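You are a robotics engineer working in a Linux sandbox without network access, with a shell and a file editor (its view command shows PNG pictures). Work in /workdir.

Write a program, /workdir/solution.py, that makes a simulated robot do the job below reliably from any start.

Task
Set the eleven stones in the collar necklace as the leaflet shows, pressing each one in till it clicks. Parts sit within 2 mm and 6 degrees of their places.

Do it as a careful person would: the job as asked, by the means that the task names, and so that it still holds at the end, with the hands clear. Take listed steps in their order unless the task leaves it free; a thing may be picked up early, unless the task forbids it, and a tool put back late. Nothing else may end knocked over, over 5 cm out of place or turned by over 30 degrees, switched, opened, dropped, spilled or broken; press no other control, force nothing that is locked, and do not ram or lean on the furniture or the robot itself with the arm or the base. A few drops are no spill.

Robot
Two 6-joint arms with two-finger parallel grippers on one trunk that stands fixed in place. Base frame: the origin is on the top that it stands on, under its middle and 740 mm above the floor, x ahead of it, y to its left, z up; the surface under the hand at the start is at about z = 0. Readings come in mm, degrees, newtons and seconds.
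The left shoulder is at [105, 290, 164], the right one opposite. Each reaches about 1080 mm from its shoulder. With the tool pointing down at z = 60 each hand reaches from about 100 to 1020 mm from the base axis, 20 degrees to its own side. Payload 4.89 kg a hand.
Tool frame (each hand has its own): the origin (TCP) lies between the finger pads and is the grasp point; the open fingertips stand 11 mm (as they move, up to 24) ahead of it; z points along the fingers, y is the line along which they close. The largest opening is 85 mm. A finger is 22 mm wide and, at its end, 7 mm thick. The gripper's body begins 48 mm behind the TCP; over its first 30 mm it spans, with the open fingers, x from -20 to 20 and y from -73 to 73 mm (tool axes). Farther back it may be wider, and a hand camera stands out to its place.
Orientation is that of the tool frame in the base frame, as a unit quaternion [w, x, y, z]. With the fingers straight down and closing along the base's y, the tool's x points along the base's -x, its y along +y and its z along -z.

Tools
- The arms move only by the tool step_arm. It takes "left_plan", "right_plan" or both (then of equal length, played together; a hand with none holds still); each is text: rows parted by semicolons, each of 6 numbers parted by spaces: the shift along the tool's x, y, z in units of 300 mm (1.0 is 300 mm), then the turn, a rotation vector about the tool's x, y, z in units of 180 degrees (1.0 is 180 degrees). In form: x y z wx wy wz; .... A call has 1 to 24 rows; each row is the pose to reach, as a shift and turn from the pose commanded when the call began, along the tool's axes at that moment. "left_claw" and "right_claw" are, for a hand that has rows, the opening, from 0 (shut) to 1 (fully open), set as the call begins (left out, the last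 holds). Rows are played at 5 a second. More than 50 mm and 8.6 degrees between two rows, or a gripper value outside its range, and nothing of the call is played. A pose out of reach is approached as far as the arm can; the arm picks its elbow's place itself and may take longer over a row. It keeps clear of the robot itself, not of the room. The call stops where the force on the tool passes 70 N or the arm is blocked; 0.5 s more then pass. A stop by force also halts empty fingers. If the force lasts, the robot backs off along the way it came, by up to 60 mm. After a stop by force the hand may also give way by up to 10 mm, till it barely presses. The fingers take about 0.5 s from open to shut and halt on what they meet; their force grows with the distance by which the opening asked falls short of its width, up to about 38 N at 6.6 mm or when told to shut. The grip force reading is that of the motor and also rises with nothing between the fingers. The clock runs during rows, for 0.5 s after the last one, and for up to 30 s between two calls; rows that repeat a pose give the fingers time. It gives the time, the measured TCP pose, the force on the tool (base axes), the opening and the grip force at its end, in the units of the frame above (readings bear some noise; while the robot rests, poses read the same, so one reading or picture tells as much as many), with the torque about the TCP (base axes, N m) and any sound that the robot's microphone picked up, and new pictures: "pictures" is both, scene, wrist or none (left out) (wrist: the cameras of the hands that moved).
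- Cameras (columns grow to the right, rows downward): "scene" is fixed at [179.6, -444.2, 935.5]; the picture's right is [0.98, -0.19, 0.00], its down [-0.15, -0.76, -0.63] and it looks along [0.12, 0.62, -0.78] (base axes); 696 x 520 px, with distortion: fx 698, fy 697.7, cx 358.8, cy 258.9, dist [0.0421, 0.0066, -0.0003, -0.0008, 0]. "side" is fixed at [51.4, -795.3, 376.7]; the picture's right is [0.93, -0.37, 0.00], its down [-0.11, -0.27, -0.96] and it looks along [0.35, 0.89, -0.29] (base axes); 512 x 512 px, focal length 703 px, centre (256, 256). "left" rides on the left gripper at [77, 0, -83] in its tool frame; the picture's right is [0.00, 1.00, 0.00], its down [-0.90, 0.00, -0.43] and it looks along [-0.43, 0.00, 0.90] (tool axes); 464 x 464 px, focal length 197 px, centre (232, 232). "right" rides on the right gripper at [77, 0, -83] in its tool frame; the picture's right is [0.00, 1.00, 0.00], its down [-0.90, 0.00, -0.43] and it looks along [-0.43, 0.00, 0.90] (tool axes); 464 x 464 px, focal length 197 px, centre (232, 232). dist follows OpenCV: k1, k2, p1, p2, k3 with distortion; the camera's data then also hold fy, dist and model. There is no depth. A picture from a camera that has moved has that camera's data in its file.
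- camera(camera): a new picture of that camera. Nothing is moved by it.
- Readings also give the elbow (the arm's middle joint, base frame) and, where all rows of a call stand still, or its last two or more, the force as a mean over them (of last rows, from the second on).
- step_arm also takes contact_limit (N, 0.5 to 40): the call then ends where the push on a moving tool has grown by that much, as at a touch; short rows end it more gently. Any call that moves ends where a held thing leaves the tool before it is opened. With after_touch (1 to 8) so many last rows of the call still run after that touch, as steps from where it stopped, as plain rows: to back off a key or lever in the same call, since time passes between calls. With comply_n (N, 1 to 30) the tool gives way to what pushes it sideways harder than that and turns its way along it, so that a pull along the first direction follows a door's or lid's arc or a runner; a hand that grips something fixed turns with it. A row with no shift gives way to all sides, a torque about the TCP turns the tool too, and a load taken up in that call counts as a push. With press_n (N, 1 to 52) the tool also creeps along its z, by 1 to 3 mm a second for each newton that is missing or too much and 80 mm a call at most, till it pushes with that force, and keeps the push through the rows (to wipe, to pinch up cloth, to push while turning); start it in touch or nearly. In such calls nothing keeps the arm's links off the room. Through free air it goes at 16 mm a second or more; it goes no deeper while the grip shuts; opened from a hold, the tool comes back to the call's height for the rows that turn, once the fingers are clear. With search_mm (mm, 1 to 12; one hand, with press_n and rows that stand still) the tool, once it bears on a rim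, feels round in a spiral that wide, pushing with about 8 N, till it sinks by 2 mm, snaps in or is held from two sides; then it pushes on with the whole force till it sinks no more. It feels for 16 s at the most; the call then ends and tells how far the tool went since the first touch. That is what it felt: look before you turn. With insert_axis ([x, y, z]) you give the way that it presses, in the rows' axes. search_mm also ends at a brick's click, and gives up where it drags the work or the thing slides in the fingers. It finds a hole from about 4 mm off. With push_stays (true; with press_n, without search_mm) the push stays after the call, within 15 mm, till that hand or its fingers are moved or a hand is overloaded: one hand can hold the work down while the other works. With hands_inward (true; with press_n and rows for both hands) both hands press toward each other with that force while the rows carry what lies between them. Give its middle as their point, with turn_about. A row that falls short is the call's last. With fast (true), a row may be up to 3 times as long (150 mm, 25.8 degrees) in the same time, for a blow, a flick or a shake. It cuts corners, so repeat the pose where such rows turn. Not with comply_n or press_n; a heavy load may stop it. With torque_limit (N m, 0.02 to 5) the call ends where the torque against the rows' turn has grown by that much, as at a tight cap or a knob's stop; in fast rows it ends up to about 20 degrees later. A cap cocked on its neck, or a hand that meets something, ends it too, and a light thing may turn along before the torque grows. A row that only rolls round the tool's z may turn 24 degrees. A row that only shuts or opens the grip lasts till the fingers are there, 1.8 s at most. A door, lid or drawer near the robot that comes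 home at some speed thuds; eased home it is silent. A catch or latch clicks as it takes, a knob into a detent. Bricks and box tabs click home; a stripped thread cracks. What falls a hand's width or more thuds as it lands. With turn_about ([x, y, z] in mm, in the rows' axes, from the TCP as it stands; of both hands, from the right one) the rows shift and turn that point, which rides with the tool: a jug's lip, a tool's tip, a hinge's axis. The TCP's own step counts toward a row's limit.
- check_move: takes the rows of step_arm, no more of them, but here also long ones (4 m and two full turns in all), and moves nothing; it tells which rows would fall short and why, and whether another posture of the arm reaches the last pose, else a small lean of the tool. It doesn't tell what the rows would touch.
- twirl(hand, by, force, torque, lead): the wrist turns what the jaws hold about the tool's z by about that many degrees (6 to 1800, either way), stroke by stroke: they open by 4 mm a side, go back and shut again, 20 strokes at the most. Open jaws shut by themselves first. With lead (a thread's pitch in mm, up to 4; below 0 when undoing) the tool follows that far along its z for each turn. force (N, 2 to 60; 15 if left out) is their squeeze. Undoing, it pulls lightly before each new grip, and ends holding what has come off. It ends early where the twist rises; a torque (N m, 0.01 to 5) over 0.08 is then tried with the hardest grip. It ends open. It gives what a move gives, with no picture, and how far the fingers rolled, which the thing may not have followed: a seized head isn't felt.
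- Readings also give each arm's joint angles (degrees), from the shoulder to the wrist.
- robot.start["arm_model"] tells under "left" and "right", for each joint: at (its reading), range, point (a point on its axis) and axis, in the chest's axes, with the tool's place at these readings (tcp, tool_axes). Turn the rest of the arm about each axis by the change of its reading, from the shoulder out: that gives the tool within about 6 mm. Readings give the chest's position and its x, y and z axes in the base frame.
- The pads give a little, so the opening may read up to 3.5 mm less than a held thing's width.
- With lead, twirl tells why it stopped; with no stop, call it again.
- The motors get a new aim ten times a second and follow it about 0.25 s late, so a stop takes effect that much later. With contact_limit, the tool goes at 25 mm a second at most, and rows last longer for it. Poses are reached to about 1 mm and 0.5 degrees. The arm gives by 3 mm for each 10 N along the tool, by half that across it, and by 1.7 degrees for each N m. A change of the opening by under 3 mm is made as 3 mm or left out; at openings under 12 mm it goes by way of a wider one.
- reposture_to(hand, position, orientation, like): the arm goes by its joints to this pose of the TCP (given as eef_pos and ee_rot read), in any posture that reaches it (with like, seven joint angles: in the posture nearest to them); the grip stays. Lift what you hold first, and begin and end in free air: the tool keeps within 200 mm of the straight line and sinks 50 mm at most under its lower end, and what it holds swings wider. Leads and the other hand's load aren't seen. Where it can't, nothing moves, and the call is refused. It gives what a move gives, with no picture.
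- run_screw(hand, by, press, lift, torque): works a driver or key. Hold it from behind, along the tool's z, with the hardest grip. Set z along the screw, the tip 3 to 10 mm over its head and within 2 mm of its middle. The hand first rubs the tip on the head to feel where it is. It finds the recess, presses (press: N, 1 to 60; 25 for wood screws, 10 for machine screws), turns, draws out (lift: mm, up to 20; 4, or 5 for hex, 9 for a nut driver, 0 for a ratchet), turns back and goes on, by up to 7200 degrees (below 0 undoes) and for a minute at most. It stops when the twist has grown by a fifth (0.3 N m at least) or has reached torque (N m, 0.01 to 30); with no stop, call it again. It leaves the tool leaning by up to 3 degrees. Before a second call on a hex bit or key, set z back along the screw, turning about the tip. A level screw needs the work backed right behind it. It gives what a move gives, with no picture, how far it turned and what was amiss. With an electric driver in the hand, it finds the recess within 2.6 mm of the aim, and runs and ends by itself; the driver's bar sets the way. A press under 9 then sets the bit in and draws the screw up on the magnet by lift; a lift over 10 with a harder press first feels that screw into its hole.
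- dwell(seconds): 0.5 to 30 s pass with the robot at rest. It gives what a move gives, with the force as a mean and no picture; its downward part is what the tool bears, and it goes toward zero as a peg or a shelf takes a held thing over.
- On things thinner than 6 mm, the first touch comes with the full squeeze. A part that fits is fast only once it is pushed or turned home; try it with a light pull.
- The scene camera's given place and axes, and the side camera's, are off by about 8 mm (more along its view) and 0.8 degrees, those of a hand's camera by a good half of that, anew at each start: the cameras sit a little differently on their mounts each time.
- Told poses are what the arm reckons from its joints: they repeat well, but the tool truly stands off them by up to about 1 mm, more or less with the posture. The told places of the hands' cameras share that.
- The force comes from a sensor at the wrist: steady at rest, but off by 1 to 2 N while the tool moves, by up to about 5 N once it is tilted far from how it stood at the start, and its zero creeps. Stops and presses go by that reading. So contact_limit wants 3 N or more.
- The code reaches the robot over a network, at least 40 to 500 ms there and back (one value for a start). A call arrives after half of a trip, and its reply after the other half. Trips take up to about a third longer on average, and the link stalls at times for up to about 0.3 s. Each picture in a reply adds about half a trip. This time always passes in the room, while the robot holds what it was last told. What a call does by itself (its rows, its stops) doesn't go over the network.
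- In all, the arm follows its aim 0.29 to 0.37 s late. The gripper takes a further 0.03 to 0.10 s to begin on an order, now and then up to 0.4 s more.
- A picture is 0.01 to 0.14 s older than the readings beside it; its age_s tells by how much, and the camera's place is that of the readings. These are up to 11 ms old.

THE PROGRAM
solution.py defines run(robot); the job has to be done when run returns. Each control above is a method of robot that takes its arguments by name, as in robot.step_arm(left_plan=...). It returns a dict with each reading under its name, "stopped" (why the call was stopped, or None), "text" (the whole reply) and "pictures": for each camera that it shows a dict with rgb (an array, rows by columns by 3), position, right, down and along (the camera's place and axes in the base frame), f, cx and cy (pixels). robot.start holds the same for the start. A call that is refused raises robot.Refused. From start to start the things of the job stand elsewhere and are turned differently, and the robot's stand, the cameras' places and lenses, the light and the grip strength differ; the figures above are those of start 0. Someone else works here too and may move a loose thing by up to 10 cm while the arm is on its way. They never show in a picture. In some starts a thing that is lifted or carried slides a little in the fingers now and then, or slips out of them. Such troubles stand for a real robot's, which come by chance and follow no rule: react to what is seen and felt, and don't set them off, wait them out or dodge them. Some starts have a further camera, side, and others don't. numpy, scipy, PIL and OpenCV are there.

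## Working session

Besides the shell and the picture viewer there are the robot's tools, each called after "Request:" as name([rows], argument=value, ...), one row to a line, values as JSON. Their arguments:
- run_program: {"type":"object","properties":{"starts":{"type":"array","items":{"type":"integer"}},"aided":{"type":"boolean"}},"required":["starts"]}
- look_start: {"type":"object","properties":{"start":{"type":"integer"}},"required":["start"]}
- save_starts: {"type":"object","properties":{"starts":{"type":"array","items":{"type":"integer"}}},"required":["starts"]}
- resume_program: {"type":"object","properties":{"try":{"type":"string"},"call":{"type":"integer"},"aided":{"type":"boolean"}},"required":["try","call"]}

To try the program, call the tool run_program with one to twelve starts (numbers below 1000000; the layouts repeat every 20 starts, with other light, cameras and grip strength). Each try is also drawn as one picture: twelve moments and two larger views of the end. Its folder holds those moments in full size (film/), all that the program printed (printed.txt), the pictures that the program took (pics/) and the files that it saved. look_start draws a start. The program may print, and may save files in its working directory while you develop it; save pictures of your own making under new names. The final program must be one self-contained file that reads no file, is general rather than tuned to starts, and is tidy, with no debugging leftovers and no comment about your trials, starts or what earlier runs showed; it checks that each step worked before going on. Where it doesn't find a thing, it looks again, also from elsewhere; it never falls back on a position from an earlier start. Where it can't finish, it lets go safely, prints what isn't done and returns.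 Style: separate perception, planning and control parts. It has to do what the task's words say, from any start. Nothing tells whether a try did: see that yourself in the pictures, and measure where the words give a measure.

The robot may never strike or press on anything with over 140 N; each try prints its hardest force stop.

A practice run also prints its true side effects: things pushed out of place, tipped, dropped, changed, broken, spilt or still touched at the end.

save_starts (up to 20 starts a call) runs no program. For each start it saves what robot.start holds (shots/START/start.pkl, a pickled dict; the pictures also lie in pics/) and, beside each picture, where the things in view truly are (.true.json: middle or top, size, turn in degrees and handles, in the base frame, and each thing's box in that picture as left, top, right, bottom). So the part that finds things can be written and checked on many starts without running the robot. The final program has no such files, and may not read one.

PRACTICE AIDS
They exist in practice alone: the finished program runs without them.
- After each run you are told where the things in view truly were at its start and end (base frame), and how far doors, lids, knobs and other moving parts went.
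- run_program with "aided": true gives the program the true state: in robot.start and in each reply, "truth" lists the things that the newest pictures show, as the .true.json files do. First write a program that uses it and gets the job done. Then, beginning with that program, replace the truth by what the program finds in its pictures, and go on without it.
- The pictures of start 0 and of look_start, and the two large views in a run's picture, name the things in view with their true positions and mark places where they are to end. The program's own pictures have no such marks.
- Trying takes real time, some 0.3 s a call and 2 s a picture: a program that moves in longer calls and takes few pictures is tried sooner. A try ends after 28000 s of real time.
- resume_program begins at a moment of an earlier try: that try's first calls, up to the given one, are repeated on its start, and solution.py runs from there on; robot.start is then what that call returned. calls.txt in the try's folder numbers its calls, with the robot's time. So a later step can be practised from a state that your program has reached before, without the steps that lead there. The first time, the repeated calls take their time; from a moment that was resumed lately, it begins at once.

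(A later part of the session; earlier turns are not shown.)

```bash
cd /workdir && ls -la && wc -l src/* && cat src/00_head.py
```

```text
total 208
drwxr-xr-x  8 agent agent  4096 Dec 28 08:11 .
drwxr-xr-x 22 root  root   4096 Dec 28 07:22 ..
-rw-r--r--  1 agent agent  2500 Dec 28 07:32 ba1.py
-rw-r--r--  1 agent agent   158 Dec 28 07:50 build.py
-rw-r--r--  1 agent agent  2886 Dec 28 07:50 d1.py
-rw-r--r--  1 agent agent  2327 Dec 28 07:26 devlib.py
-rw-r--r--  1 agent agent   554 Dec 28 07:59 ds.py
-rw-r--r--  1 agent agent  1045 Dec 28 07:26 e1.py
-rw-r--r--  1 agent agent  2260 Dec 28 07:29 e2.py
-rw-r--r--  1 agent agent  2441 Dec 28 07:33 e3.py
-rw-r--r--  1 agent agent  1027 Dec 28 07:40 e4.py
-rw-r--r--  1 agent agent   927 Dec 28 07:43 e5.py
-rw-r--r--  1 agent agent  1119 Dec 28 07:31 geo.py
-rw-r--r--  1 agent agent 60106 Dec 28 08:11 lib.py
-rw-r--r--  1 agent agent  1908 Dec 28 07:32 m1.py
-rw-r--r--  1 agent agent   979 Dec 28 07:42 m2.py
-rw-r--r--  1 agent agent   885 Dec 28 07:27 mont.py
drwxr-xr-x  2 agent agent  4096 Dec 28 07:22 pics
drwxr-xr-x 24 agent agent  4096 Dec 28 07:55 runs
drwxr-xr-x 25 agent agent  4096 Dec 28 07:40 shots
-rw-r--r--  1 agent agent 25712 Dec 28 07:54 solution.py
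drwxr-xr-x  2 agent agent  4096 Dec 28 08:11 src
drwxr-xr-x  3 agent agent  4096 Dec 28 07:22 start0
-rw-r--r--  1 agent agent  1323 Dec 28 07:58 t1.py
-rw-r--r--  1 agent agent  2221 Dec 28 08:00 t2.py
-rw-r--r--  1 agent agent  2480 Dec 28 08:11 t3.py
-rw-r--r--  1 agent agent  1561 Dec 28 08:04 t4.py
-rw-r--r--  1 agent agent  1081 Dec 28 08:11 t5.py
-rw-r--r--  1 agent agent  1866 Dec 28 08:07 t6.py
-rw-r--r--  1 agent agent   475 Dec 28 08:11 t7.py
-rw-r--r--  1 agent agent   991 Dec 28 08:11 t8.py
drwxr-xr-x  2 agent agent  4096 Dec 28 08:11 tmp
  253 src/00_head.py
  185 src/10_views.py
  313 src/12_stones.py
   54 src/14_collar.py
  253 src/20_planning.py
  154 src/22_grasps.py
   55 src/30_arm.py
 1267 total
"""Set the eleven stones in the collar necklace, in the order of its leaflet.

Perception  finds the board, leaflet, collar and stones with the hand cameras,
            which it first calibrates on the holes of the board's two rests.
Planning    chooses views, grasps, regrasps and routes that keep clear of all that.
Control     carries them out, and checks each step by force, width, sound and sight.

Lengths are in mm, angles in degrees and forces in N, all in the robot's base frame.
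"""
from dataclasses import dataclass, field, replace
from itertools import product

import cv2
import numpy as np
from scipy import ndimage, optimize
from scipy.spatial.transform import Rotation

# ======================================================================================
# The kit and the robot
# ======================================================================================


@dataclass(frozen=True)
class Kind:
    """A sort of stone: a gem in a round gold cup, with a stud under the cup."""
    name: str
    radius: float
    bearing: float  # of its seats round the collar, either way from the middle one
    colour: tuple  # hue, and least and greatest saturation, of its gem; None is white

    @property
    def gem_radius(self):
        return self.radius - 1.0

    @property
    def gem_height(self):
        return 0.35 * self.radius + 1.3

    @property
    def bearings(self):
        return (self.bearing, -self.bearing) if self.bearing else (0.0,)

    def height(self, tilt):
        """How high its middle lies when it touches level ground at this tilt."""
        sin, cos = np.sin(np.radians(tilt)), np.cos(np.radians(tilt))
        return max(self.radius * sin + CUP_HALF * abs(cos), STUD_RADIUS * sin + (CUP_HALF + STUD_LENGTH) * cos,
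                   np.hypot(self.gem_radius * sin, self.gem_height * cos) - CUP_HALF * cos)


# In the order of the leaflet's steps: from the middle of the collar to its ends.
KINDS = (
    Kind("carnelian", 14.0, 0.0, (2, 0.42, 0.8)),
    Kind("turquoise", 12.0, 26.0, (180, 0.42, 0.8)),
    Kind("moonstone", 11.0, 49.5, None),
    Kind("lapis", 10.0, 71.6, (229, 0.38, 0.75)),
    Kind("amber", 9.0, 92.1, (29, 0.47, 0.8)),
    Kind("jade", 8.0, 111.1, (133, 0.28, 0.6)),
)
SEATS = tuple((kind, bearing) for kind in KINDS for bearing in kind.bearings)
CUP_HALF = 4.2  # a stone's place is the middle of its cup
STUD_LENGTH, STUD_RADIUS = 4.0, 2.4

# Places on the setting board are given from its middle.
BOARD_HALF, BOARD_TOP = (120.0, 255.0), 12.0
REST_MIDDLES, REST_HALF, REST_TOP = ((-12.0, 187.5), (-12.0, -187.5)), (84.0, 53.0), 19.0
REST_HOLES = np.array([(x, y, REST_TOP) for y in (-215, -160, 160, 215) for x in (-70, -12, 46)])
PINS = ((-45, 0), (-64, 59), (-64, -59), (31, 89.5), (31, -89.5), (61, 47), (61, -47), (74, 60), (74, -60))
PIN_RADIUS, PIN_TOP = 2.4, 19.0
COLLAR_MIDDLE, COLLAR_RADIUS, COLLAR_END = (12.0, 0.0, 0.0), 78.1, 155.4
PLATE_HALF_WIDTHS = ((0, 110, 132, 158), (17.5, 10.8, 6.5, 4.3))  # by bearing
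PLATE_TOP, SEAT_TOP, SEAT_BRIM, HOLE_RADIUS = 14.5, 18.2, 0.75, 3.4
LEAFLET_HALF, LEAFLET_LENGTH, LEAFLET_LEAN = 210.0, 297.0, 27.0

SIDE = {"left": 1, "right": -1}
FULL_OPENING = 85.0
PAD_HALF, PAD_THICKNESS = 11.0, 7.0
ARM_GIVE = 0.37  # mm for each N along the tool
CAMERA_PLACE = np.array([77.0, 0.0, -83.0])
CAMERA_AXES = Rotation.from_matrix([[0, -0.9019, -0.4319], [1, 0, 0], [0, -0.4319, 0.9019]]).as_matrix()
UP = np.array([0.0, 0.0, 1.0])
TOOL_DOWN = np.diag([-1.0, 1.0, -1.0])


def fingertip(opening):
    """How far the fingertips stand ahead of the TCP at this opening."""
    return np.sqrt(57.15 ** 2 - (opening / 2 - 5.8) ** 2) - 32.8


# ======================================================================================
# Geometry
# ======================================================================================


def unit(v):
    return v / np.maximum(np.linalg.norm(v, axis=-1, keepdims=True), 1e-9)


def dot(a, b):
    return np.sum(a * b, axis=-1)


def angle_between(a, b):
    return np.degrees(np.arccos(np.clip(dot(unit(a), unit(b)), -1, 1)))


def turn(axis, degrees):
    """Rotation matrices about unit axes; both arguments may be batches."""
    vector = np.asarray(axis, float) * np.radians(degrees)[..., None]
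    return Rotation.from_rotvec(vector.reshape(-1, 3)).as_matrix().reshape(vector.shape + (3,))


def swing(a, b):
    """The smallest rotations that take the directions a to the directions b."""
    return turn(unit(np.cross(a, b)), angle_between(a, b))


def apply(rotation, v):
    return np.einsum("...ij,...j->...i", rotation, v)


def transposed(rotation):
    return np.swapaxes(rotation, -1, -2)


def rotation_size(rotation):
    return np.degrees(np.arccos(np.clip((np.einsum("...ii->...", rotation) - 1) / 2, -1, 1)))


def heading(degrees):
    a = np.radians(degrees)
    return np.stack([np.cos(a), np.sin(a), np.zeros_like(a)], axis=-1)


def tool_turned(yaw, pitch=0.0):
    """The tool pointing down, pitched about its closing line and then yawed."""
    return turn(UP, yaw) @ turn([0, 1, 0], pitch) @ TOOL_DOWN


@dataclass
class Pose:
    """A place and an orientation, or a batch of them."""
    p: np.ndarray
    R: np.ndarray

    def __getitem__(self, index):
        return Pose(self.p[index], self.R[index])

    def shifted(self, by):
        return Pose(self.p + by, self.R)

    def to_base(self, local):
        return self.p + apply(self.R, np.asarray(local, float))

    def to_local(self, point):
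        return apply(transposed(self.R), point - self.p)

    @staticmethod
    def flat(x, y, yaw, z=0.0):
        return Pose(np.array([x, y, z], float), turn(UP, yaw))

    @staticmethod
    def batch(poses):
        return Pose(np.array([q.p for q in poses]), np.array([q.R for q in poses]))

    @property
    def yaw(self):
        return np.degrees(np.arctan2(self.R[1, 0], self.R[0, 0]))


def at_height(xy, z):
    xy = np.asarray(xy, float)
    return np.concatenate([xy[..., :2], np.broadcast_to(z, xy.shape[:-1])[..., None]], axis=-1)


@dataclass(eq=False)
class Stone:
    kind: Kind
    centre: np.ndarray
    axis: np.ndarray  # from the stud to the gem
    score: float = 0.0  # how far the pictures bear it out, up to 1
    seat: float = None  # the bearing of the seat that it has clicked into
    inspected: bool = False
    setbacks: int = 0

    @property
    def is_set(self):
        return self.seat is not None

    @property
    def tilt(self):
        return float(angle_between(self.axis, UP))


def on_collar(bearing, z, radius=COLLAR_RADIUS):
    """A point in the collar's own frame."""
    return at_height(-heading(-np.asarray(bearing, float)) * np.asarray(radius)[..., None], z)


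@dataclass
class Scene:
    """What is known of the things on the table."""
    board: Pose = None
    collar: Pose = None  # the middle of its circle
    leaflet: Pose = None  # the middle of its lower edge, with z up along the sheet
    stones: list = field(default_factory=list)

    @property
    def loose(self):
        return [stone for stone in self.stones if not stone.is_set]

    def others(self, stone):
        return [other for other in self.stones if other is not stone]

    def free_seats(self, kind):
        return [bearing for bearing in kind.bearings if all(stone.seat != bearing for stone in self.stones)]

    def seated(self, bearing):
        """Where the middle of a stone lies when it is home in this seat."""
        return self.collar.to_base(on_collar(bearing, SEAT_TOP + CUP_HALF))


@dataclass(frozen=True)
class Hold:
    """How a stone lies between the pads, which press on the side of its cup."""
    kind: Kind
    angle: float  # of its axis about the closing line; at 0 the gem faces the palm
    aside: float  # of its middle, along the tool's x
    depth: float  # of its middle, behind the fingertips

    @property
    def width(self):
        return 2 * self.kind.radius

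    @property
    def centre(self):
        return np.array([self.aside, 0.0, fingertip(self.width) - self.depth])

    @property
    def axis(self):
        return -turn([0, 1, 0], self.angle)[:, 2]

    @property
    def purchase(self):
        """The length of the cup's side that the pads surely cover."""
        line = self.centre + np.linspace(-CUP_HALF, CUP_HALF, 43)[:, None] * self.axis
        beyond = np.column_stack([np.abs(line[:, 0]) - PAD_HALF, line[:, 2] - fingertip(self.width)]) + 3.5
        return 2 * CUP_HALF * np.mean(np.linalg.norm(np.maximum(beyond, 0), axis=1) < 3.0)

    def tool_poses(self, centres, axes, closings):
        """Tool poses that hold a stone so, for batches of its place, its axis and the closing line."""
        axes, closings = np.broadcast_arrays(axes, closings)
        R = np.stack([np.cross(axes, closings), closings, -axes], axis=-1) @ turn([0, 1, 0], -self.angle)
        return Pose(centres - apply(R, self.centre), R)
```

```bash
cd /workdir && cat src/10_views.py
```

```text
# ======================================================================================
# Perception: pictures, the board and the cameras
# ======================================================================================


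def sample(image, pixels):
    """The image's values at a batch of pixel places; 0 outside it."""
    flat = pixels.reshape(-1, 2).astype(np.float32)
    padded = np.resize(flat, (-(-len(flat) // 1024), 1024, 2))
    values = cv2.remap(image, padded, None, cv2.INTER_LINEAR)
    return values.reshape(-1, *image.shape[2:])[:len(flat)].reshape(pixels.shape[:-1] + image.shape[2:])


def grid(xs, ys, z):
    return at_height(np.stack(np.meshgrid(xs, ys, indexing="ij"), axis=-1), z)


class Pinhole:
    """A camera: its pose, its focal length and the pixel on its axis."""

    def __init__(self, camera, f, centre):
        self.camera, self.f, self.centre = camera, f, centre

    def project(self, points):
        local = (points - self.camera.p) @ self.camera.R
        return self.centre + self.f * local[..., :2] / np.maximum(local[..., 2:], 1.0)

    def paint(self, image, points, value, wider=0):
        """Fills the outline of a convex body in an image."""
        points = points.reshape(-1, 3)
        if ((points - self.camera.p) @ self.camera.R[:, 2]).min() < 5:
            return
        hull = cv2.convexHull(np.round(self.project(points) * 8).astype(np.int32))
        cv2.fillConvexPoly(image, hull, value, shift=3)
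        if wider:
            cv2.polylines(image, [hull], True, value, 2 * wider, shift=3)


class View(Pinhole):
    """A picture of a hand's camera, with the place that it was taken from."""

    def __init__(self, picture, tcp, opening, mount):
        super().__init__(None, picture["f"], np.array([picture["cx"], picture["cy"]]) - 0.5)
        told = Rotation.from_matrix(np.column_stack([picture["right"], picture["down"], picture["along"]]))
        self.tool = Pose(np.array(tcp, float), told.as_matrix() @ CAMERA_AXES.T)
        self.rgb, self.opening = picture["rgb"].astype(np.float32), opening
        self.evidence = self.seen = None
        self.set_mount(mount)

    def set_mount(self, mount):
        """The mount is the camera's pose in the tool's frame."""
        self.camera = Pose(self.tool.to_base(mount.p), self.tool.R @ mount.R)

    def unhidden(self, wider=4):
        """1 where the picture shows the scene, 0 where it shows the hand."""
        mask = np.zeros(self.rgb.shape[:2], np.float32)
        mask[2:int(0.78 * len(mask)), 2:-2] = 1
        tip, inner = fingertip(self.opening), self.opening / 2
        pad = list(product((-PAD_HALF, PAD_HALF), (inner, inner + 14), (tip, tip - 40)))
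        links = list(product((-18, 18), (inner - 3, inner + 20), [tip - 34])) + list(product((-20, 20), (8, 75), [-62]))
        for side, part in product((1, -1), (pad, links)):
            self.paint(mask, self.tool.to_base(np.array(part) * (1, side, 1)), 0, wider)
        return mask


def warmth(rgb):
    """How much redder than blue a colour is, from -1 to 1."""
    return (rgb[..., 0] - rgb[..., 2]) / (rgb[..., 0] + rgb[..., 2] + 20)


def find_board(views):
    """The board's pose to within some mm: two bright wooden rests with dark felt round them."""
    step = 4.0
    xs, ys = np.arange(0, 720, step), np.arange(-620, 620, step)
    total = np.zeros((2, len(xs), len(ys)), np.float32)
    for view in views:
        pixels = view.project(grid(xs, ys, REST_TOP))
        seen, rgb = sample(view.unhidden(20), pixels), sample(view.rgb, pixels)
        total += seen * np.stack([4 * warmth(rgb) + np.log(rgb[..., 0] + 10), np.ones_like(seen)])
    woodiness = np.where(total[1] > 0.5, total[0] / np.maximum(total[1], 0.5), total[0].sum() / total[1].sum())
    around = grid(np.arange(-220, 221, step), np.arange(-300, 301, step), REST_TOP)
    best = (-1.0, None)
    for yaw in np.arange(-30.0, 30.1, 2.0):
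        local = around @ turn(UP, yaw)
        off_rest = np.minimum(*(np.max(np.abs(local[..., :2] - m) - REST_HALF, axis=-1) for m in REST_MIDDLES))
        pattern = (off_rest < 0).astype(np.float32)
        match = cv2.matchTemplate(woodiness.astype(np.float32), pattern, cv2.TM_CCOEFF_NORMED,
                                  mask=(off_rest < 14).astype(np.float32))
        i, j = np.unravel_index(np.nanargmax(np.where(np.isfinite(match), match, -1)), match.shape)
        if match[i, j] > best[0]:
            best = (match[i, j], Pose.flat(xs[i] + 220, ys[j] + 300, yaw))
    return best[1] if best[0] > 0.5 else None


def find_hole(view, seen, guess, window):
    """The pixel at which a rest's hole appears, near where it should be, or None."""
    step = 0.4
    offsets = np.arange(-window - 9, window + 9, step)
    places = guess + grid(offsets, offsets, 0.0)
    pixels = view.project(places)
    red = sample(view.rgb[..., 0], pixels)
    darkness = 1 - cv2.GaussianBlur(red, (0, 0), 1.5 / step) / (cv2.GaussianBlur(red, (0, 0), 5 / step) + 1)
    darkness *= ndimage.minimum_filter(sample(seen, pixels), 40, mode="constant") > 0.9
    peaks = np.argwhere((darkness == ndimage.maximum_filter(darkness, 15)) & (darkness > 0.1))
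    for peak in sorted(map(tuple, peaks), key=lambda peak: -darkness[peak])[:6]:
        distance = np.linalg.norm(places - places[peak], axis=-1)
        ring = red[(distance > 5.5) & (distance < 8)]
        wood = np.median(ring)
        if ring.min() > 0.72 * wood and ring.max() < 1.3 * wood and red[distance < 2.5].mean() < 0.8 * wood:
            weight = np.clip((0.88 * wood - red) / (0.25 * wood), 0, 1) * (distance < 5.2)
            return view.project(np.tensordot(weight, places, 2) / weight.sum())
    return None


def calibrate(views, board):
    """A camera's mount and the board's pose, from the rests' holes in the camera's views; or None."""
    spread = np.array([6.0] * 3 + [0.01] * 3 + [30.0, 30.0, 5.0, 1.0])

    def model(q):
        mount = Pose(CAMERA_PLACE + q[:3], CAMERA_AXES @ Rotation.from_rotvec(q[3:6]).as_matrix())
        for view in views:
            view.set_mount(mount)
        return mount, Pose.flat(board.p[0] + q[6], board.p[1] + q[7], board.yaw + q[8], q[9])

    def misses(q):
        holes = model(q)[1].to_base(REST_HOLES)
        return np.concatenate([view.project(holes[i]) - pixel for view, i, pixel in found] + [0.2 * q / spread])

    q = np.zeros(10)
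    for window, margin, scale in ((20, 20, 2.0), (5, 4, 0.25)):
        holes, found = model(q)[1].to_base(REST_HOLES), []
        for view in views:
            seen = view.unhidden(margin)
            for i in np.flatnonzero(np.linalg.norm(holes - view.camera.p, axis=1) < 330):
                pixel = find_hole(view, seen, holes[i], window)
                if pixel is not None:
                    found.append((view, i, pixel))
        if len(found) < 16:
            return None
        for loss in ("soft_l1", "cauchy"):
            q = optimize.least_squares(misses, q, x_scale=spread, loss=loss, f_scale=scale).x
    global DBG; DBG=(len(found),np.median(np.abs(misses(q)[:-10])),np.abs(misses(q)[:-10]).max(),q)
    return model(q) if np.median(np.abs(misses(q)[:-10])) < 0.5 else None


def edge_strength(view, seen, starts, ends, count):
    """How sharply the picture changes across straight lines, at points along them."""
    share = np.linspace(0.03, 0.97, count)[:, None]
    points = starts[..., None, :] + share * (ends - starts)[..., None, :]
    pixels = view.project(points)
    along = unit(view.project(points + 0.01 * (ends - starts)[..., None, :]) - pixels)
    across = 1.5 * along[..., ::-1] * (1, -1)
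    brightness = cv2.GaussianBlur(np.log(view.rgb.mean(axis=-1) + 10), (0, 0), 0.8)
    step = sample(brightness, pixels + across) - sample(brightness, pixels - across)
    return np.clip(step, -0.15, 0.15) * (sample(seen, pixels) > 0.99)


def find_leaflet(views, board):
    """The pose of the leaflet, which leans back behind the board, from the edges of its sheet."""
    masks = [view.unhidden(6) for view in views]

    def poses(table):
        R = turn(UP, board.yaw + table[:, 2]) @ turn([0, 1, 0], LEAFLET_LEAN)
        return Pose(board.to_base(at_height(table[:, :2], 0.0)), R)

    def fit(table, edges):
        sheet, score = poses(table), 0.0
        for (a, b), (view, seen) in product(edges, zip(views, masks)):
            steps = edge_strength(view, seen, sheet.to_base(a), sheet.to_base(b), 24)
            score += np.abs(steps.reshape(len(table), 3, 8).sum(axis=2)).sum(axis=1)
        return score

    corners = [(0, y, z) for y, z in ((-LEAFLET_HALF, LEAFLET_LENGTH), (-LEAFLET_HALF, 0),
                                      (LEAFLET_HALF, 0), (LEAFLET_HALF, LEAFLET_LENGTH))]
    edges = list(zip(corners, corners[1:]))
    feet = np.array(list(product(np.arange(BOARD_HALF[0] + 4, 260, 1.5), [0.0], np.arange(-12, 12.1, 0.4))))
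    score = fit(feet, edges[1:2]).reshape(-1, 61)
    peaks = np.flatnonzero(score == ndimage.maximum_filter(score, 5))
    feet = feet[peaks[np.argsort(-score.ravel()[peaks])[:8]]]
    slide = np.arange(-200, 200, 2.0)
    table = np.concatenate([np.column_stack([x - slide * np.tan(np.radians(yaw)), slide, yaw + 0 * slide])
                            for x, _, yaw in feet])
    return poses(table)[np.argmax(fit(table, edges))]
```

```bash
cd /workdir && cat src/12_stones.py
```

```text
# ======================================================================================
# Perception: the stones
# ======================================================================================

TABLE, FELT, WOOD, PLATE, SILVER, PAPER, PRINT = range(7)
GOLD_COLOUR, WOOD_COLOUR, GREY_COLOUR = (43, 0.35, 0.65), (34, 0.17, 0.38), (35, -0.2, 0.12)
FELT_TINT = np.array([0.955, 1.0, 1.1])
ROUND = heading(np.arange(0, 360, 22.5))


def block(middle, half, low, high):
    return np.array([(middle[0] + x * half[0], middle[1] + y * half[1], z)
                     for x, y, z in product((-1, 1), (-1, 1), (low, high))])


def drum(place, radius, low, high):
    return np.concatenate([at_height(place[:2] + radius * ROUND[:, :2], z) for z in (low, high)])


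def stone_hull(stone):
    rings = ((-CUP_HALF - STUD_LENGTH, STUD_RADIUS), (-CUP_HALF, stone.kind.radius), (CUP_HALF + 1, stone.kind.radius),
             (CUP_HALF + stone.kind.gem_height, 0.55 * stone.kind.radius))
    frame = Pose(stone.centre, swing(UP, unit(stone.axis + 1e-4)))
    return frame.to_base(np.concatenate([at_height(radius * ROUND, z) for z, radius in rings]))


def backdrop(view, scene):
    """What each pixel would show if there were no stones."""
    labels = np.full(view.rgb.shape[:2], TABLE, np.uint8)
    bands = [(PAPER, -3, 20)] + [(PRINT, z, z + 40) for z in np.arange(20, LEAFLET_LENGTH, 40)]
    for (label, low, high), y in product(bands, np.arange(-0.875, 1, 0.25) * LEAFLET_HALF):
        view.paint(labels, scene.leaflet.to_base(block((0, y), (0, LEAFLET_HALF / 8 + 8), low, high)), label)
    strips = [(0, y) for y in np.arange(-0.9, 1, 0.2) * BOARD_HALF[1]]
    for strip in strips:
        view.paint(labels, scene.board.to_base(block(strip, (BOARD_HALF[0], BOARD_HALF[1] / 10), 0, BOARD_TOP)), WOOD)
    for x, y in strips:
        inside = block((x, y * 0.988), (BOARD_HALF[0] - 3, BOARD_HALF[1] / 10), BOARD_TOP, BOARD_TOP)
        view.paint(labels, scene.board.to_base(inside), FELT)
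    for middle in REST_MIDDLES:
        view.paint(labels, scene.board.to_base(block(middle, REST_HALF, BOARD_TOP, REST_TOP)), WOOD)
    bearings = np.linspace(-COLLAR_END - 4, COLLAR_END + 4, 33)
    half = np.interp(np.abs(bearings), *PLATE_HALF_WIDTHS)
    plate = np.stack([on_collar(bearings, z, COLLAR_RADIUS + side * half)
                      for side, z in product((-1, 1), (BOARD_TOP, PLATE_TOP + 1))], axis=1)
    for piece in zip(plate, plate[1:]):
        view.paint(labels, scene.collar.to_base(piece), PLATE)
    for kind, bearing in SEATS:
        seat = drum(on_collar(bearing, 0), kind.radius + SEAT_BRIM, PLATE_TOP, SEAT_TOP)
        view.paint(labels, scene.collar.to_base(seat), SILVER)
    for pin in PINS:
        view.paint(labels, scene.board.to_base(drum(np.array(pin), PIN_RADIUS, BOARD_TOP, PIN_TOP)), SILVER)
    return labels


def colour_misfit(chroma, clipped, colour, glossy):
    """How unlikely each pixel is on a surface of this colour; gloss and glare wash a colour out."""
    hue, least, greatest = colour
    turned = chroma * np.complex64(np.exp(-1j * np.radians(hue)))
    along, aside = turned.real, turned.imag
    misfit = (aside / 0.045) ** 2 / 2 + ((along - np.clip(along, least, greatest)) / 0.05) ** 2 / 2
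    aside = aside - clipped * np.clip(aside, 0, 0.3 * np.abs(along))  # overexposure turns warm hues yellow
    washed = (aside / 0.06) ** 2 / 2 + ((along - np.clip(along, 0, greatest)) / 0.08) ** 2 / 2
    return np.minimum(np.minimum(misfit, washed + np.where(clipped, 0.0, 2.2 if glossy else 6.0)), 6.0)


def white_balance(views, scene):
    """The gains that give the felt its true tint in one camera's views."""
    felt = np.concatenate([view.rgb[(backdrop(view, scene) == FELT) & (view.unhidden() > 0)] for view in views])
    return np.float32(FELT_TINT / np.median(felt / (felt[:, 1:2] + 0.1), axis=0))


def weigh_pixels(rgb, gains, labels, ground):
    """For gold and for each gem, how far each pixel speaks for it (1) or for the backdrop (-1).

    The look of table, felt and wood is learnt from the pixels marked as ground.
    """
    clipped, rgb = rgb.max(axis=-1) > 247, rgb * gains
    red, green, blue = np.moveaxis(rgb / (rgb.max(axis=-1, keepdims=True) + 10), -1, 0)
    chroma, level = red - (green + blue) / 2 + np.complex64(0.866j) * (green - blue), np.log(rgb[..., 1] + 10)
    grey, gold = colour_misfit(chroma, clipped, GREY_COLOUR, False), colour_misfit(chroma, clipped, GOLD_COLOUR, True)
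    options = {TABLE: grey, FELT: grey, WOOD: colour_misfit(chroma, clipped, WOOD_COLOUR, False),
               PLATE: gold, SILVER: np.minimum(grey, gold + 1), PAPER: grey}
    background, dull = np.full_like(level, 4.0), np.zeros_like(level)
    for label, misfit in options.items():
        here, known = labels == label, (labels == label) & ground
        if label in (TABLE, FELT, WOOD) and known.sum() > 150:
            own = np.median(chroma[known].real) + 1j * np.median(chroma[known].imag)
            misfit = np.minimum(misfit, (np.abs(chroma - own) / 0.05) ** 2 / 2)
        if label in (TABLE, FELT) and known.sum() > 150:
            usual, high = np.percentile(level[known], (50, 92))
            misfit = misfit + 3 * np.clip((level - high - 0.08) / 0.15, 0, 1)
            dull[here] = np.clip((usual + 0.3 - level[here]) / 0.15, 0, 1)
        near = cv2.dilate(here.astype(np.uint8), np.ones((5, 5))) > 0
        background = np.where(near, np.minimum(background, misfit), background)
    misfits = {kind.name: colour_misfit(chroma, clipped, kind.colour, True) if kind.colour
               else grey + 1.4 * dull * ~clipped for kind in KINDS}
    return {name: np.clip((background - misfit) / 2, -1, 1) for name, misfit in {**misfits, "gold": gold}.items()}


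def edge_tensor(rgb):
    """Per pixel, the products of the colour gradient's two parts: xx, xy and yy."""
    smooth = cv2.GaussianBlur(np.log(rgb + 25), (0, 0), 0.7)
    gx, gy = (cv2.Sobel(smooth, cv2.CV_32F, *order) / 8 for order in ((1, 0), (0, 1)))
    return np.stack([(a * b).mean(axis=-1) for a, b in ((gx, gx), (gx, gy), (gy, gy))], axis=-1)


def sharpness(tensor, pixels, along):
    """How clear an edge (0 to 1) runs through these pixels in these unit directions."""
    t, x, y = sample(tensor, pixels), along[..., 0], along[..., 1]
    slope = np.sqrt(np.maximum(t[..., 0] * y * y - 2 * t[..., 1] * x * y + t[..., 2] * x * x, 0))
    return slope / (slope + 0.12)


class Patch(Pinhole):
    """The evidence round one place, as if the camera looked straight at it.

    Sums over a region are taken along its outline, through a field whose divergence is the evidence.
    """
    SIZE, STEP = 128, 0.5

    def __init__(self, view, place, others):
        sight = place - view.camera.p
        camera = Pose(view.camera.p, swing(view.camera.R[:, 2], unit(sight)) @ view.camera.R)
        super().__init__(camera, np.linalg.norm(sight) / self.STEP, np.full(2, self.SIZE / 2))
        offsets = np.arange(self.SIZE) - self.SIZE / 2
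        rays = np.swapaxes(grid(offsets, offsets, self.f), 0, 1)
        pixels = view.project(camera.to_base(rays * self.STEP))
        self.seen = np.floor(sample(view.seen, pixels) + 0.01)
        self.rgb = sample(view.rgb, pixels)
        labels = cv2.remap(view.labels, pixels.astype(np.float32), None, cv2.INTER_NEAREST)
        for stone in others:
            if np.linalg.norm(stone.centre - camera.p) > np.linalg.norm(sight) + 20:
                self.paint(labels, stone_hull(stone), PLATE)
            else:
                self.paint(self.seen, stone_hull(stone), 0, 1)
        ground = (self.seen > 0) & (np.hypot(rays[..., 0], rays[..., 1]) * self.STEP > 17)
        self.evidence = {**weigh_pixels(self.rgb, view.gains, labels, ground), "area": 1.0}
        self.edges = edge_tensor(self.rgb) * self.seen[..., None]
        self.fields = {}

    def field(self, name):
        if name not in self.fields:
            values = self.seen * self.evidence[name]
            kx, ky = np.meshgrid(np.fft.rfftfreq(self.SIZE), np.fft.fftfreq(self.SIZE))
            square = kx ** 2 + ky ** 2
            spectrum = np.fft.rfft2(values) * np.exp(-14 * square) / (2j * np.pi * np.maximum(square, 1e-9))
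            ramps = np.meshgrid(*[(np.arange(self.SIZE) - self.SIZE / 2) * values.mean() / 2] * 2)
            parts = [np.fft.irfft2(spectrum * k) + ramp for k, ramp in zip((kx, ky), ramps)]
            self.fields[name] = np.stack(parts, axis=-1).astype(np.float32)
        return self.fields[name]

    def sum(self, field, outline, edge_weight=0.0):
        """The evidence within outlines that run clockwise, in square mm, and that of edges along them."""
        outline = np.clip(outline, 1, self.SIZE - 2)
        ahead = np.roll(outline, -1, axis=-2)
        edge, middle = (ahead - outline) * self.STEP, (ahead + outline) / 2
        flow = sample(field, middle) * self.STEP
        total = flow[..., 0] * edge[..., 1] - flow[..., 1] * edge[..., 0]
        if np.any(edge_weight):
            length = np.hypot(edge[..., 0], edge[..., 1]) + 1e-6
            total += edge_weight * length * (sharpness(self.edges, middle, edge / length[..., None]) - 0.25)
        return total.sum(axis=-1)

    def outlines(self, kind, centres, axes):
        """For a batch of stones: the outline of the whole, and that of the gem as far as it shows."""
        toward = unit(self.camera.p - centres)
        cos = dot(axes, toward)[:, None]
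        across = unit(np.cross(axes, toward) + 1e-6 * self.camera.R[:, 0])
        upward, sin = np.cross(toward, across), np.sqrt(1 - np.minimum(cos ** 2, 1))
        far = np.cross(axes, across) * np.where(cos > 0, 1, -1)
        radius, gem, height = kind.radius, kind.gem_radius, kind.gem_height
        crown = (gem ** 2 * np.abs(cos) * far + height ** 2 * sin * axes) / np.hypot(gem * cos, height * sin)
        angles = np.linspace(0, np.pi, 15)[:, None]

        def arc(level, width, bulge):
            middle = centres + level * axes
            return middle[:, None] - width * np.cos(angles) * across[:, None] + np.sin(angles) * bulge[:, None]

        rim, dome = arc(CUP_HALF, radius, radius * far), arc(CUP_HALF, gem, crown)
        foot, brim = arc(-CUP_HALF, radius, -radius * far), arc(CUP_HALF, gem, -gem * far)
        top = np.where(dot(dome - rim, (upward + 0 * across)[:, None])[..., None] > 0.35 * (radius - gem), dome, rim)
        sides = (rim[:, [0, -1]] + foot[:, [0, -1]]) / 2
        whole = np.concatenate([sides[:, :1], top, sides[:, 1:], foot[:, ::-1]], axis=1)
        shown = np.where(cos[..., None] > 0, np.concatenate([dome, brim[:, ::-1]], axis=1),
                         np.concatenate([top, rim[:, ::-1]], axis=1))
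        return self.project(whole), self.project(shown), cos

    def score(self, kind, centres, axes, edge_weight):
        whole, gem, facing = self.outlines(kind, centres, axes)
        brim = (facing > 0) * (np.arange(gem.shape[1]) >= gem.shape[1] // 2)
        stud = self.project(centres - (CUP_HALF + 2.5) * axes)[:, None] + STUD_RADIUS / self.STEP * ROUND[::2, :2]
        return (self.sum(self.field("gold"), whole, edge_weight)
                + self.sum(self.field(kind.name) - self.field("gold"), gem, edge_weight * brim)
                - np.clip(-4 * facing[:, 0] - 1.6, 0, 1.5) * self.sum(self.field("gold"), stud))

    def support(self, stone):
        """The evidence for a stone, and the most that there could be."""
        place = (stone.kind, stone.centre[None], stone.axis[None])
        return self.score(*place, 0.0)[0], self.sum(self.field("area"), self.outlines(*place)[0])[0]


def anneal(score, population, spread, rounds):
    """The best row near a population of rows, by breeding the best ones with a shrinking spread."""
    random = np.random.default_rng(0)
    values = score(population)
    for share in np.geomspace(1, 0.06, rounds):
        best = np.argsort(-values)[:20]
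        parents = population[best][np.minimum(random.geometric(0.14, 160), len(best)) - 1]
        children = parents + share * spread * random.standard_normal(parents.shape)
        population, values = np.vstack([population[best], children]), np.concatenate([values[best], score(children)])
    best = np.argsort(-values)[:8]
    return population[best].mean(axis=0), values[best].mean()


def fit_stone(views, place, kinds, others):
    """The stone near a place that best explains the views; its score is the share of it that they confirm."""
    patches = [patch for patch in (Patch(view, place, others) for view in views) if patch.seen[44:84, 44:84].mean() > 0.3]
    if len(patches) < 2:
        return None
    random = np.random.default_rng(0)
    axes = np.vstack([random.standard_normal((450, 3)), 0.2 * random.standard_normal((150, 3)) + UP,
                      0.1 * random.standard_normal((80, 3)) - UP])
    guesses = np.hstack([place + random.standard_normal(axes.shape) * (3.0, 3.0, 2.5), unit(axes)])

    def scorer(kind, edge_weight):
        return lambda rows: sum(patch.score(kind, rows[:, :3], unit(rows[:, 3:]), edge_weight) for patch in patches)

    spread = np.array([1.8] * 3 + [0.2] * 3)
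    first = {kind: scorer(kind, 0.0)(guesses) for kind in kinds}
    lead = max(values.max() for values in first.values())
    fits = [(kind, *anneal(scorer(kind, 2.0), guesses[np.argsort(-values)[:30]], spread, 16))
            for kind, values in first.items() if values.max() >= lead - 0.35 * abs(lead)]
    kind, row, _ = max(fits, key=lambda fit: fit[2])
    stone = Stone(kind, row[:3], unit(row[3:]))
    found, possible = np.sum([patch.support(stone) for patch in patches], axis=0)
    stone.score = found / max(possible, 1.0)
    return stone


def ground_height(scene, places):
    """The height of the table, the felt or a rest under these places."""
    local = scene.board.to_local(at_height(places, 0.0))[..., :2]
    on_rest = np.any([np.all(np.abs(local - middle) < REST_HALF, axis=-1) for middle in REST_MIDDLES], axis=0)
    return np.where(on_rest, REST_TOP, np.where(np.all(np.abs(local) < BOARD_HALF, axis=-1), BOARD_TOP, 0.0))


def may_lie_there(scene, stone):
    """Whether a stone rests on something, and not inside the leaflet or the robot's post."""
    over = stone.centre[2] - stone.kind.height(stone.tilt)
    on_sheet = scene.leaflet.to_local(stone.centre)
    in_leaflet = on_sheet[0] > -5 and abs(on_sheet[1]) < LEAFLET_HALF
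    return -4 < over < 34 and not in_leaflet and np.hypot(*stone.centre[:2]) > 70


def views_of(views, place, count):
    """The nearest views that show a place."""
    showing = [view for view in views if sample(view.seen, view.project(place + 7 * ROUND)).mean() > 0.7]
    return sorted(showing, key=lambda view: np.linalg.norm(view.camera.p - place))[:count]


def find_stones(views, scene, known):
    """The stones that these views show besides the known ones, the clearest first."""
    step = 2.0
    places = scene.board.to_base(grid(np.arange(-330, 290, step), np.arange(-450, 450, step), 0.0))
    places = at_height(places, ground_height(scene, places) + CUP_HALF + STUD_LENGTH + 3)
    total, count = np.zeros((2, *places.shape[:2]), np.float32)
    for view in views:
        seen = view.seen.copy()
        for stone in known:
            view.paint(seen, stone_hull(stone), 0, 1)
        evidence = np.maximum.reduce(list(weigh_pixels(view.rgb, view.gains, view.labels, seen > 0).values()))
        pixels = view.project(places)
        weight = sample(seen, pixels) * (np.linalg.norm(places - view.camera.p, axis=-1) < 380)
        total += weight * sample(np.maximum(evidence, 0), pixels)
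        count += weight
    likely = cv2.GaussianBlur(total / np.maximum(count, 2), (0, 0), 4 / step)
    peaks = np.argwhere((likely == ndimage.maximum_filter(likely, 9)) & (likely > 0.2))
    found = []
    for peak in sorted(map(tuple, peaks), key=lambda peak: -likely[peak])[:30]:
        place, others = places[peak] - 3 * UP, known + found
        if all(np.linalg.norm(place - other.centre) > other.kind.radius + 3 for other in others):
            stone = fit_stone(views_of(views, place, 4), place, KINDS, others)
            if stone and stone.score > 0.22 and may_lie_there(scene, stone):
                found.append(stone)
    return sorted(found, key=lambda stone: -stone.score)


def settled(scene, stone):
    """The stone as it must stand, if it was found nearly upright on level ground."""
    height = ground_height(scene, stone.centre) + CUP_HALF + STUD_LENGTH
    if stone.tilt > 7 or abs(stone.centre[2] - height) > 1.8:
        return stone
    return replace(stone, axis=UP, centre=at_height(stone.centre, height + np.clip(stone.centre[2] - height, -0.8, 0.8)))


def fit_hold(view, hold, others):
    """How the stone lies in the hand now, given how it was taken, and how far the picture bears that out."""
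    patch = Patch(view, view.tool.to_base(hold.centre), others)
    taken = np.array([hold.angle, hold.aside, hold.depth])

    def placed(rows):
        centres = np.column_stack([rows[:, 1], 0 * rows[:, 1], fingertip(hold.width) - rows[:, 2]])
        return view.tool.to_base(centres), apply(view.tool.R, -turn([0, 1, 0], rows[:, 0])[..., 2])

    def score(rows):
        return patch.score(hold.kind, *placed(rows), 2.0) - 6 * np.abs((rows - taken) / (6, 1, 1)).sum(axis=1)

    spread = np.array([12.0, 2.5, 2.5])
    row, _ = anneal(score, taken + spread * np.random.default_rng(0).standard_normal((500, 3)), spread / 3, 10)
    found, possible = patch.support(Stone(hold.kind, *(v[0] for v in placed(row[None]))))
    return Hold(hold.kind, *row), found / max(possible, 1.0)
```

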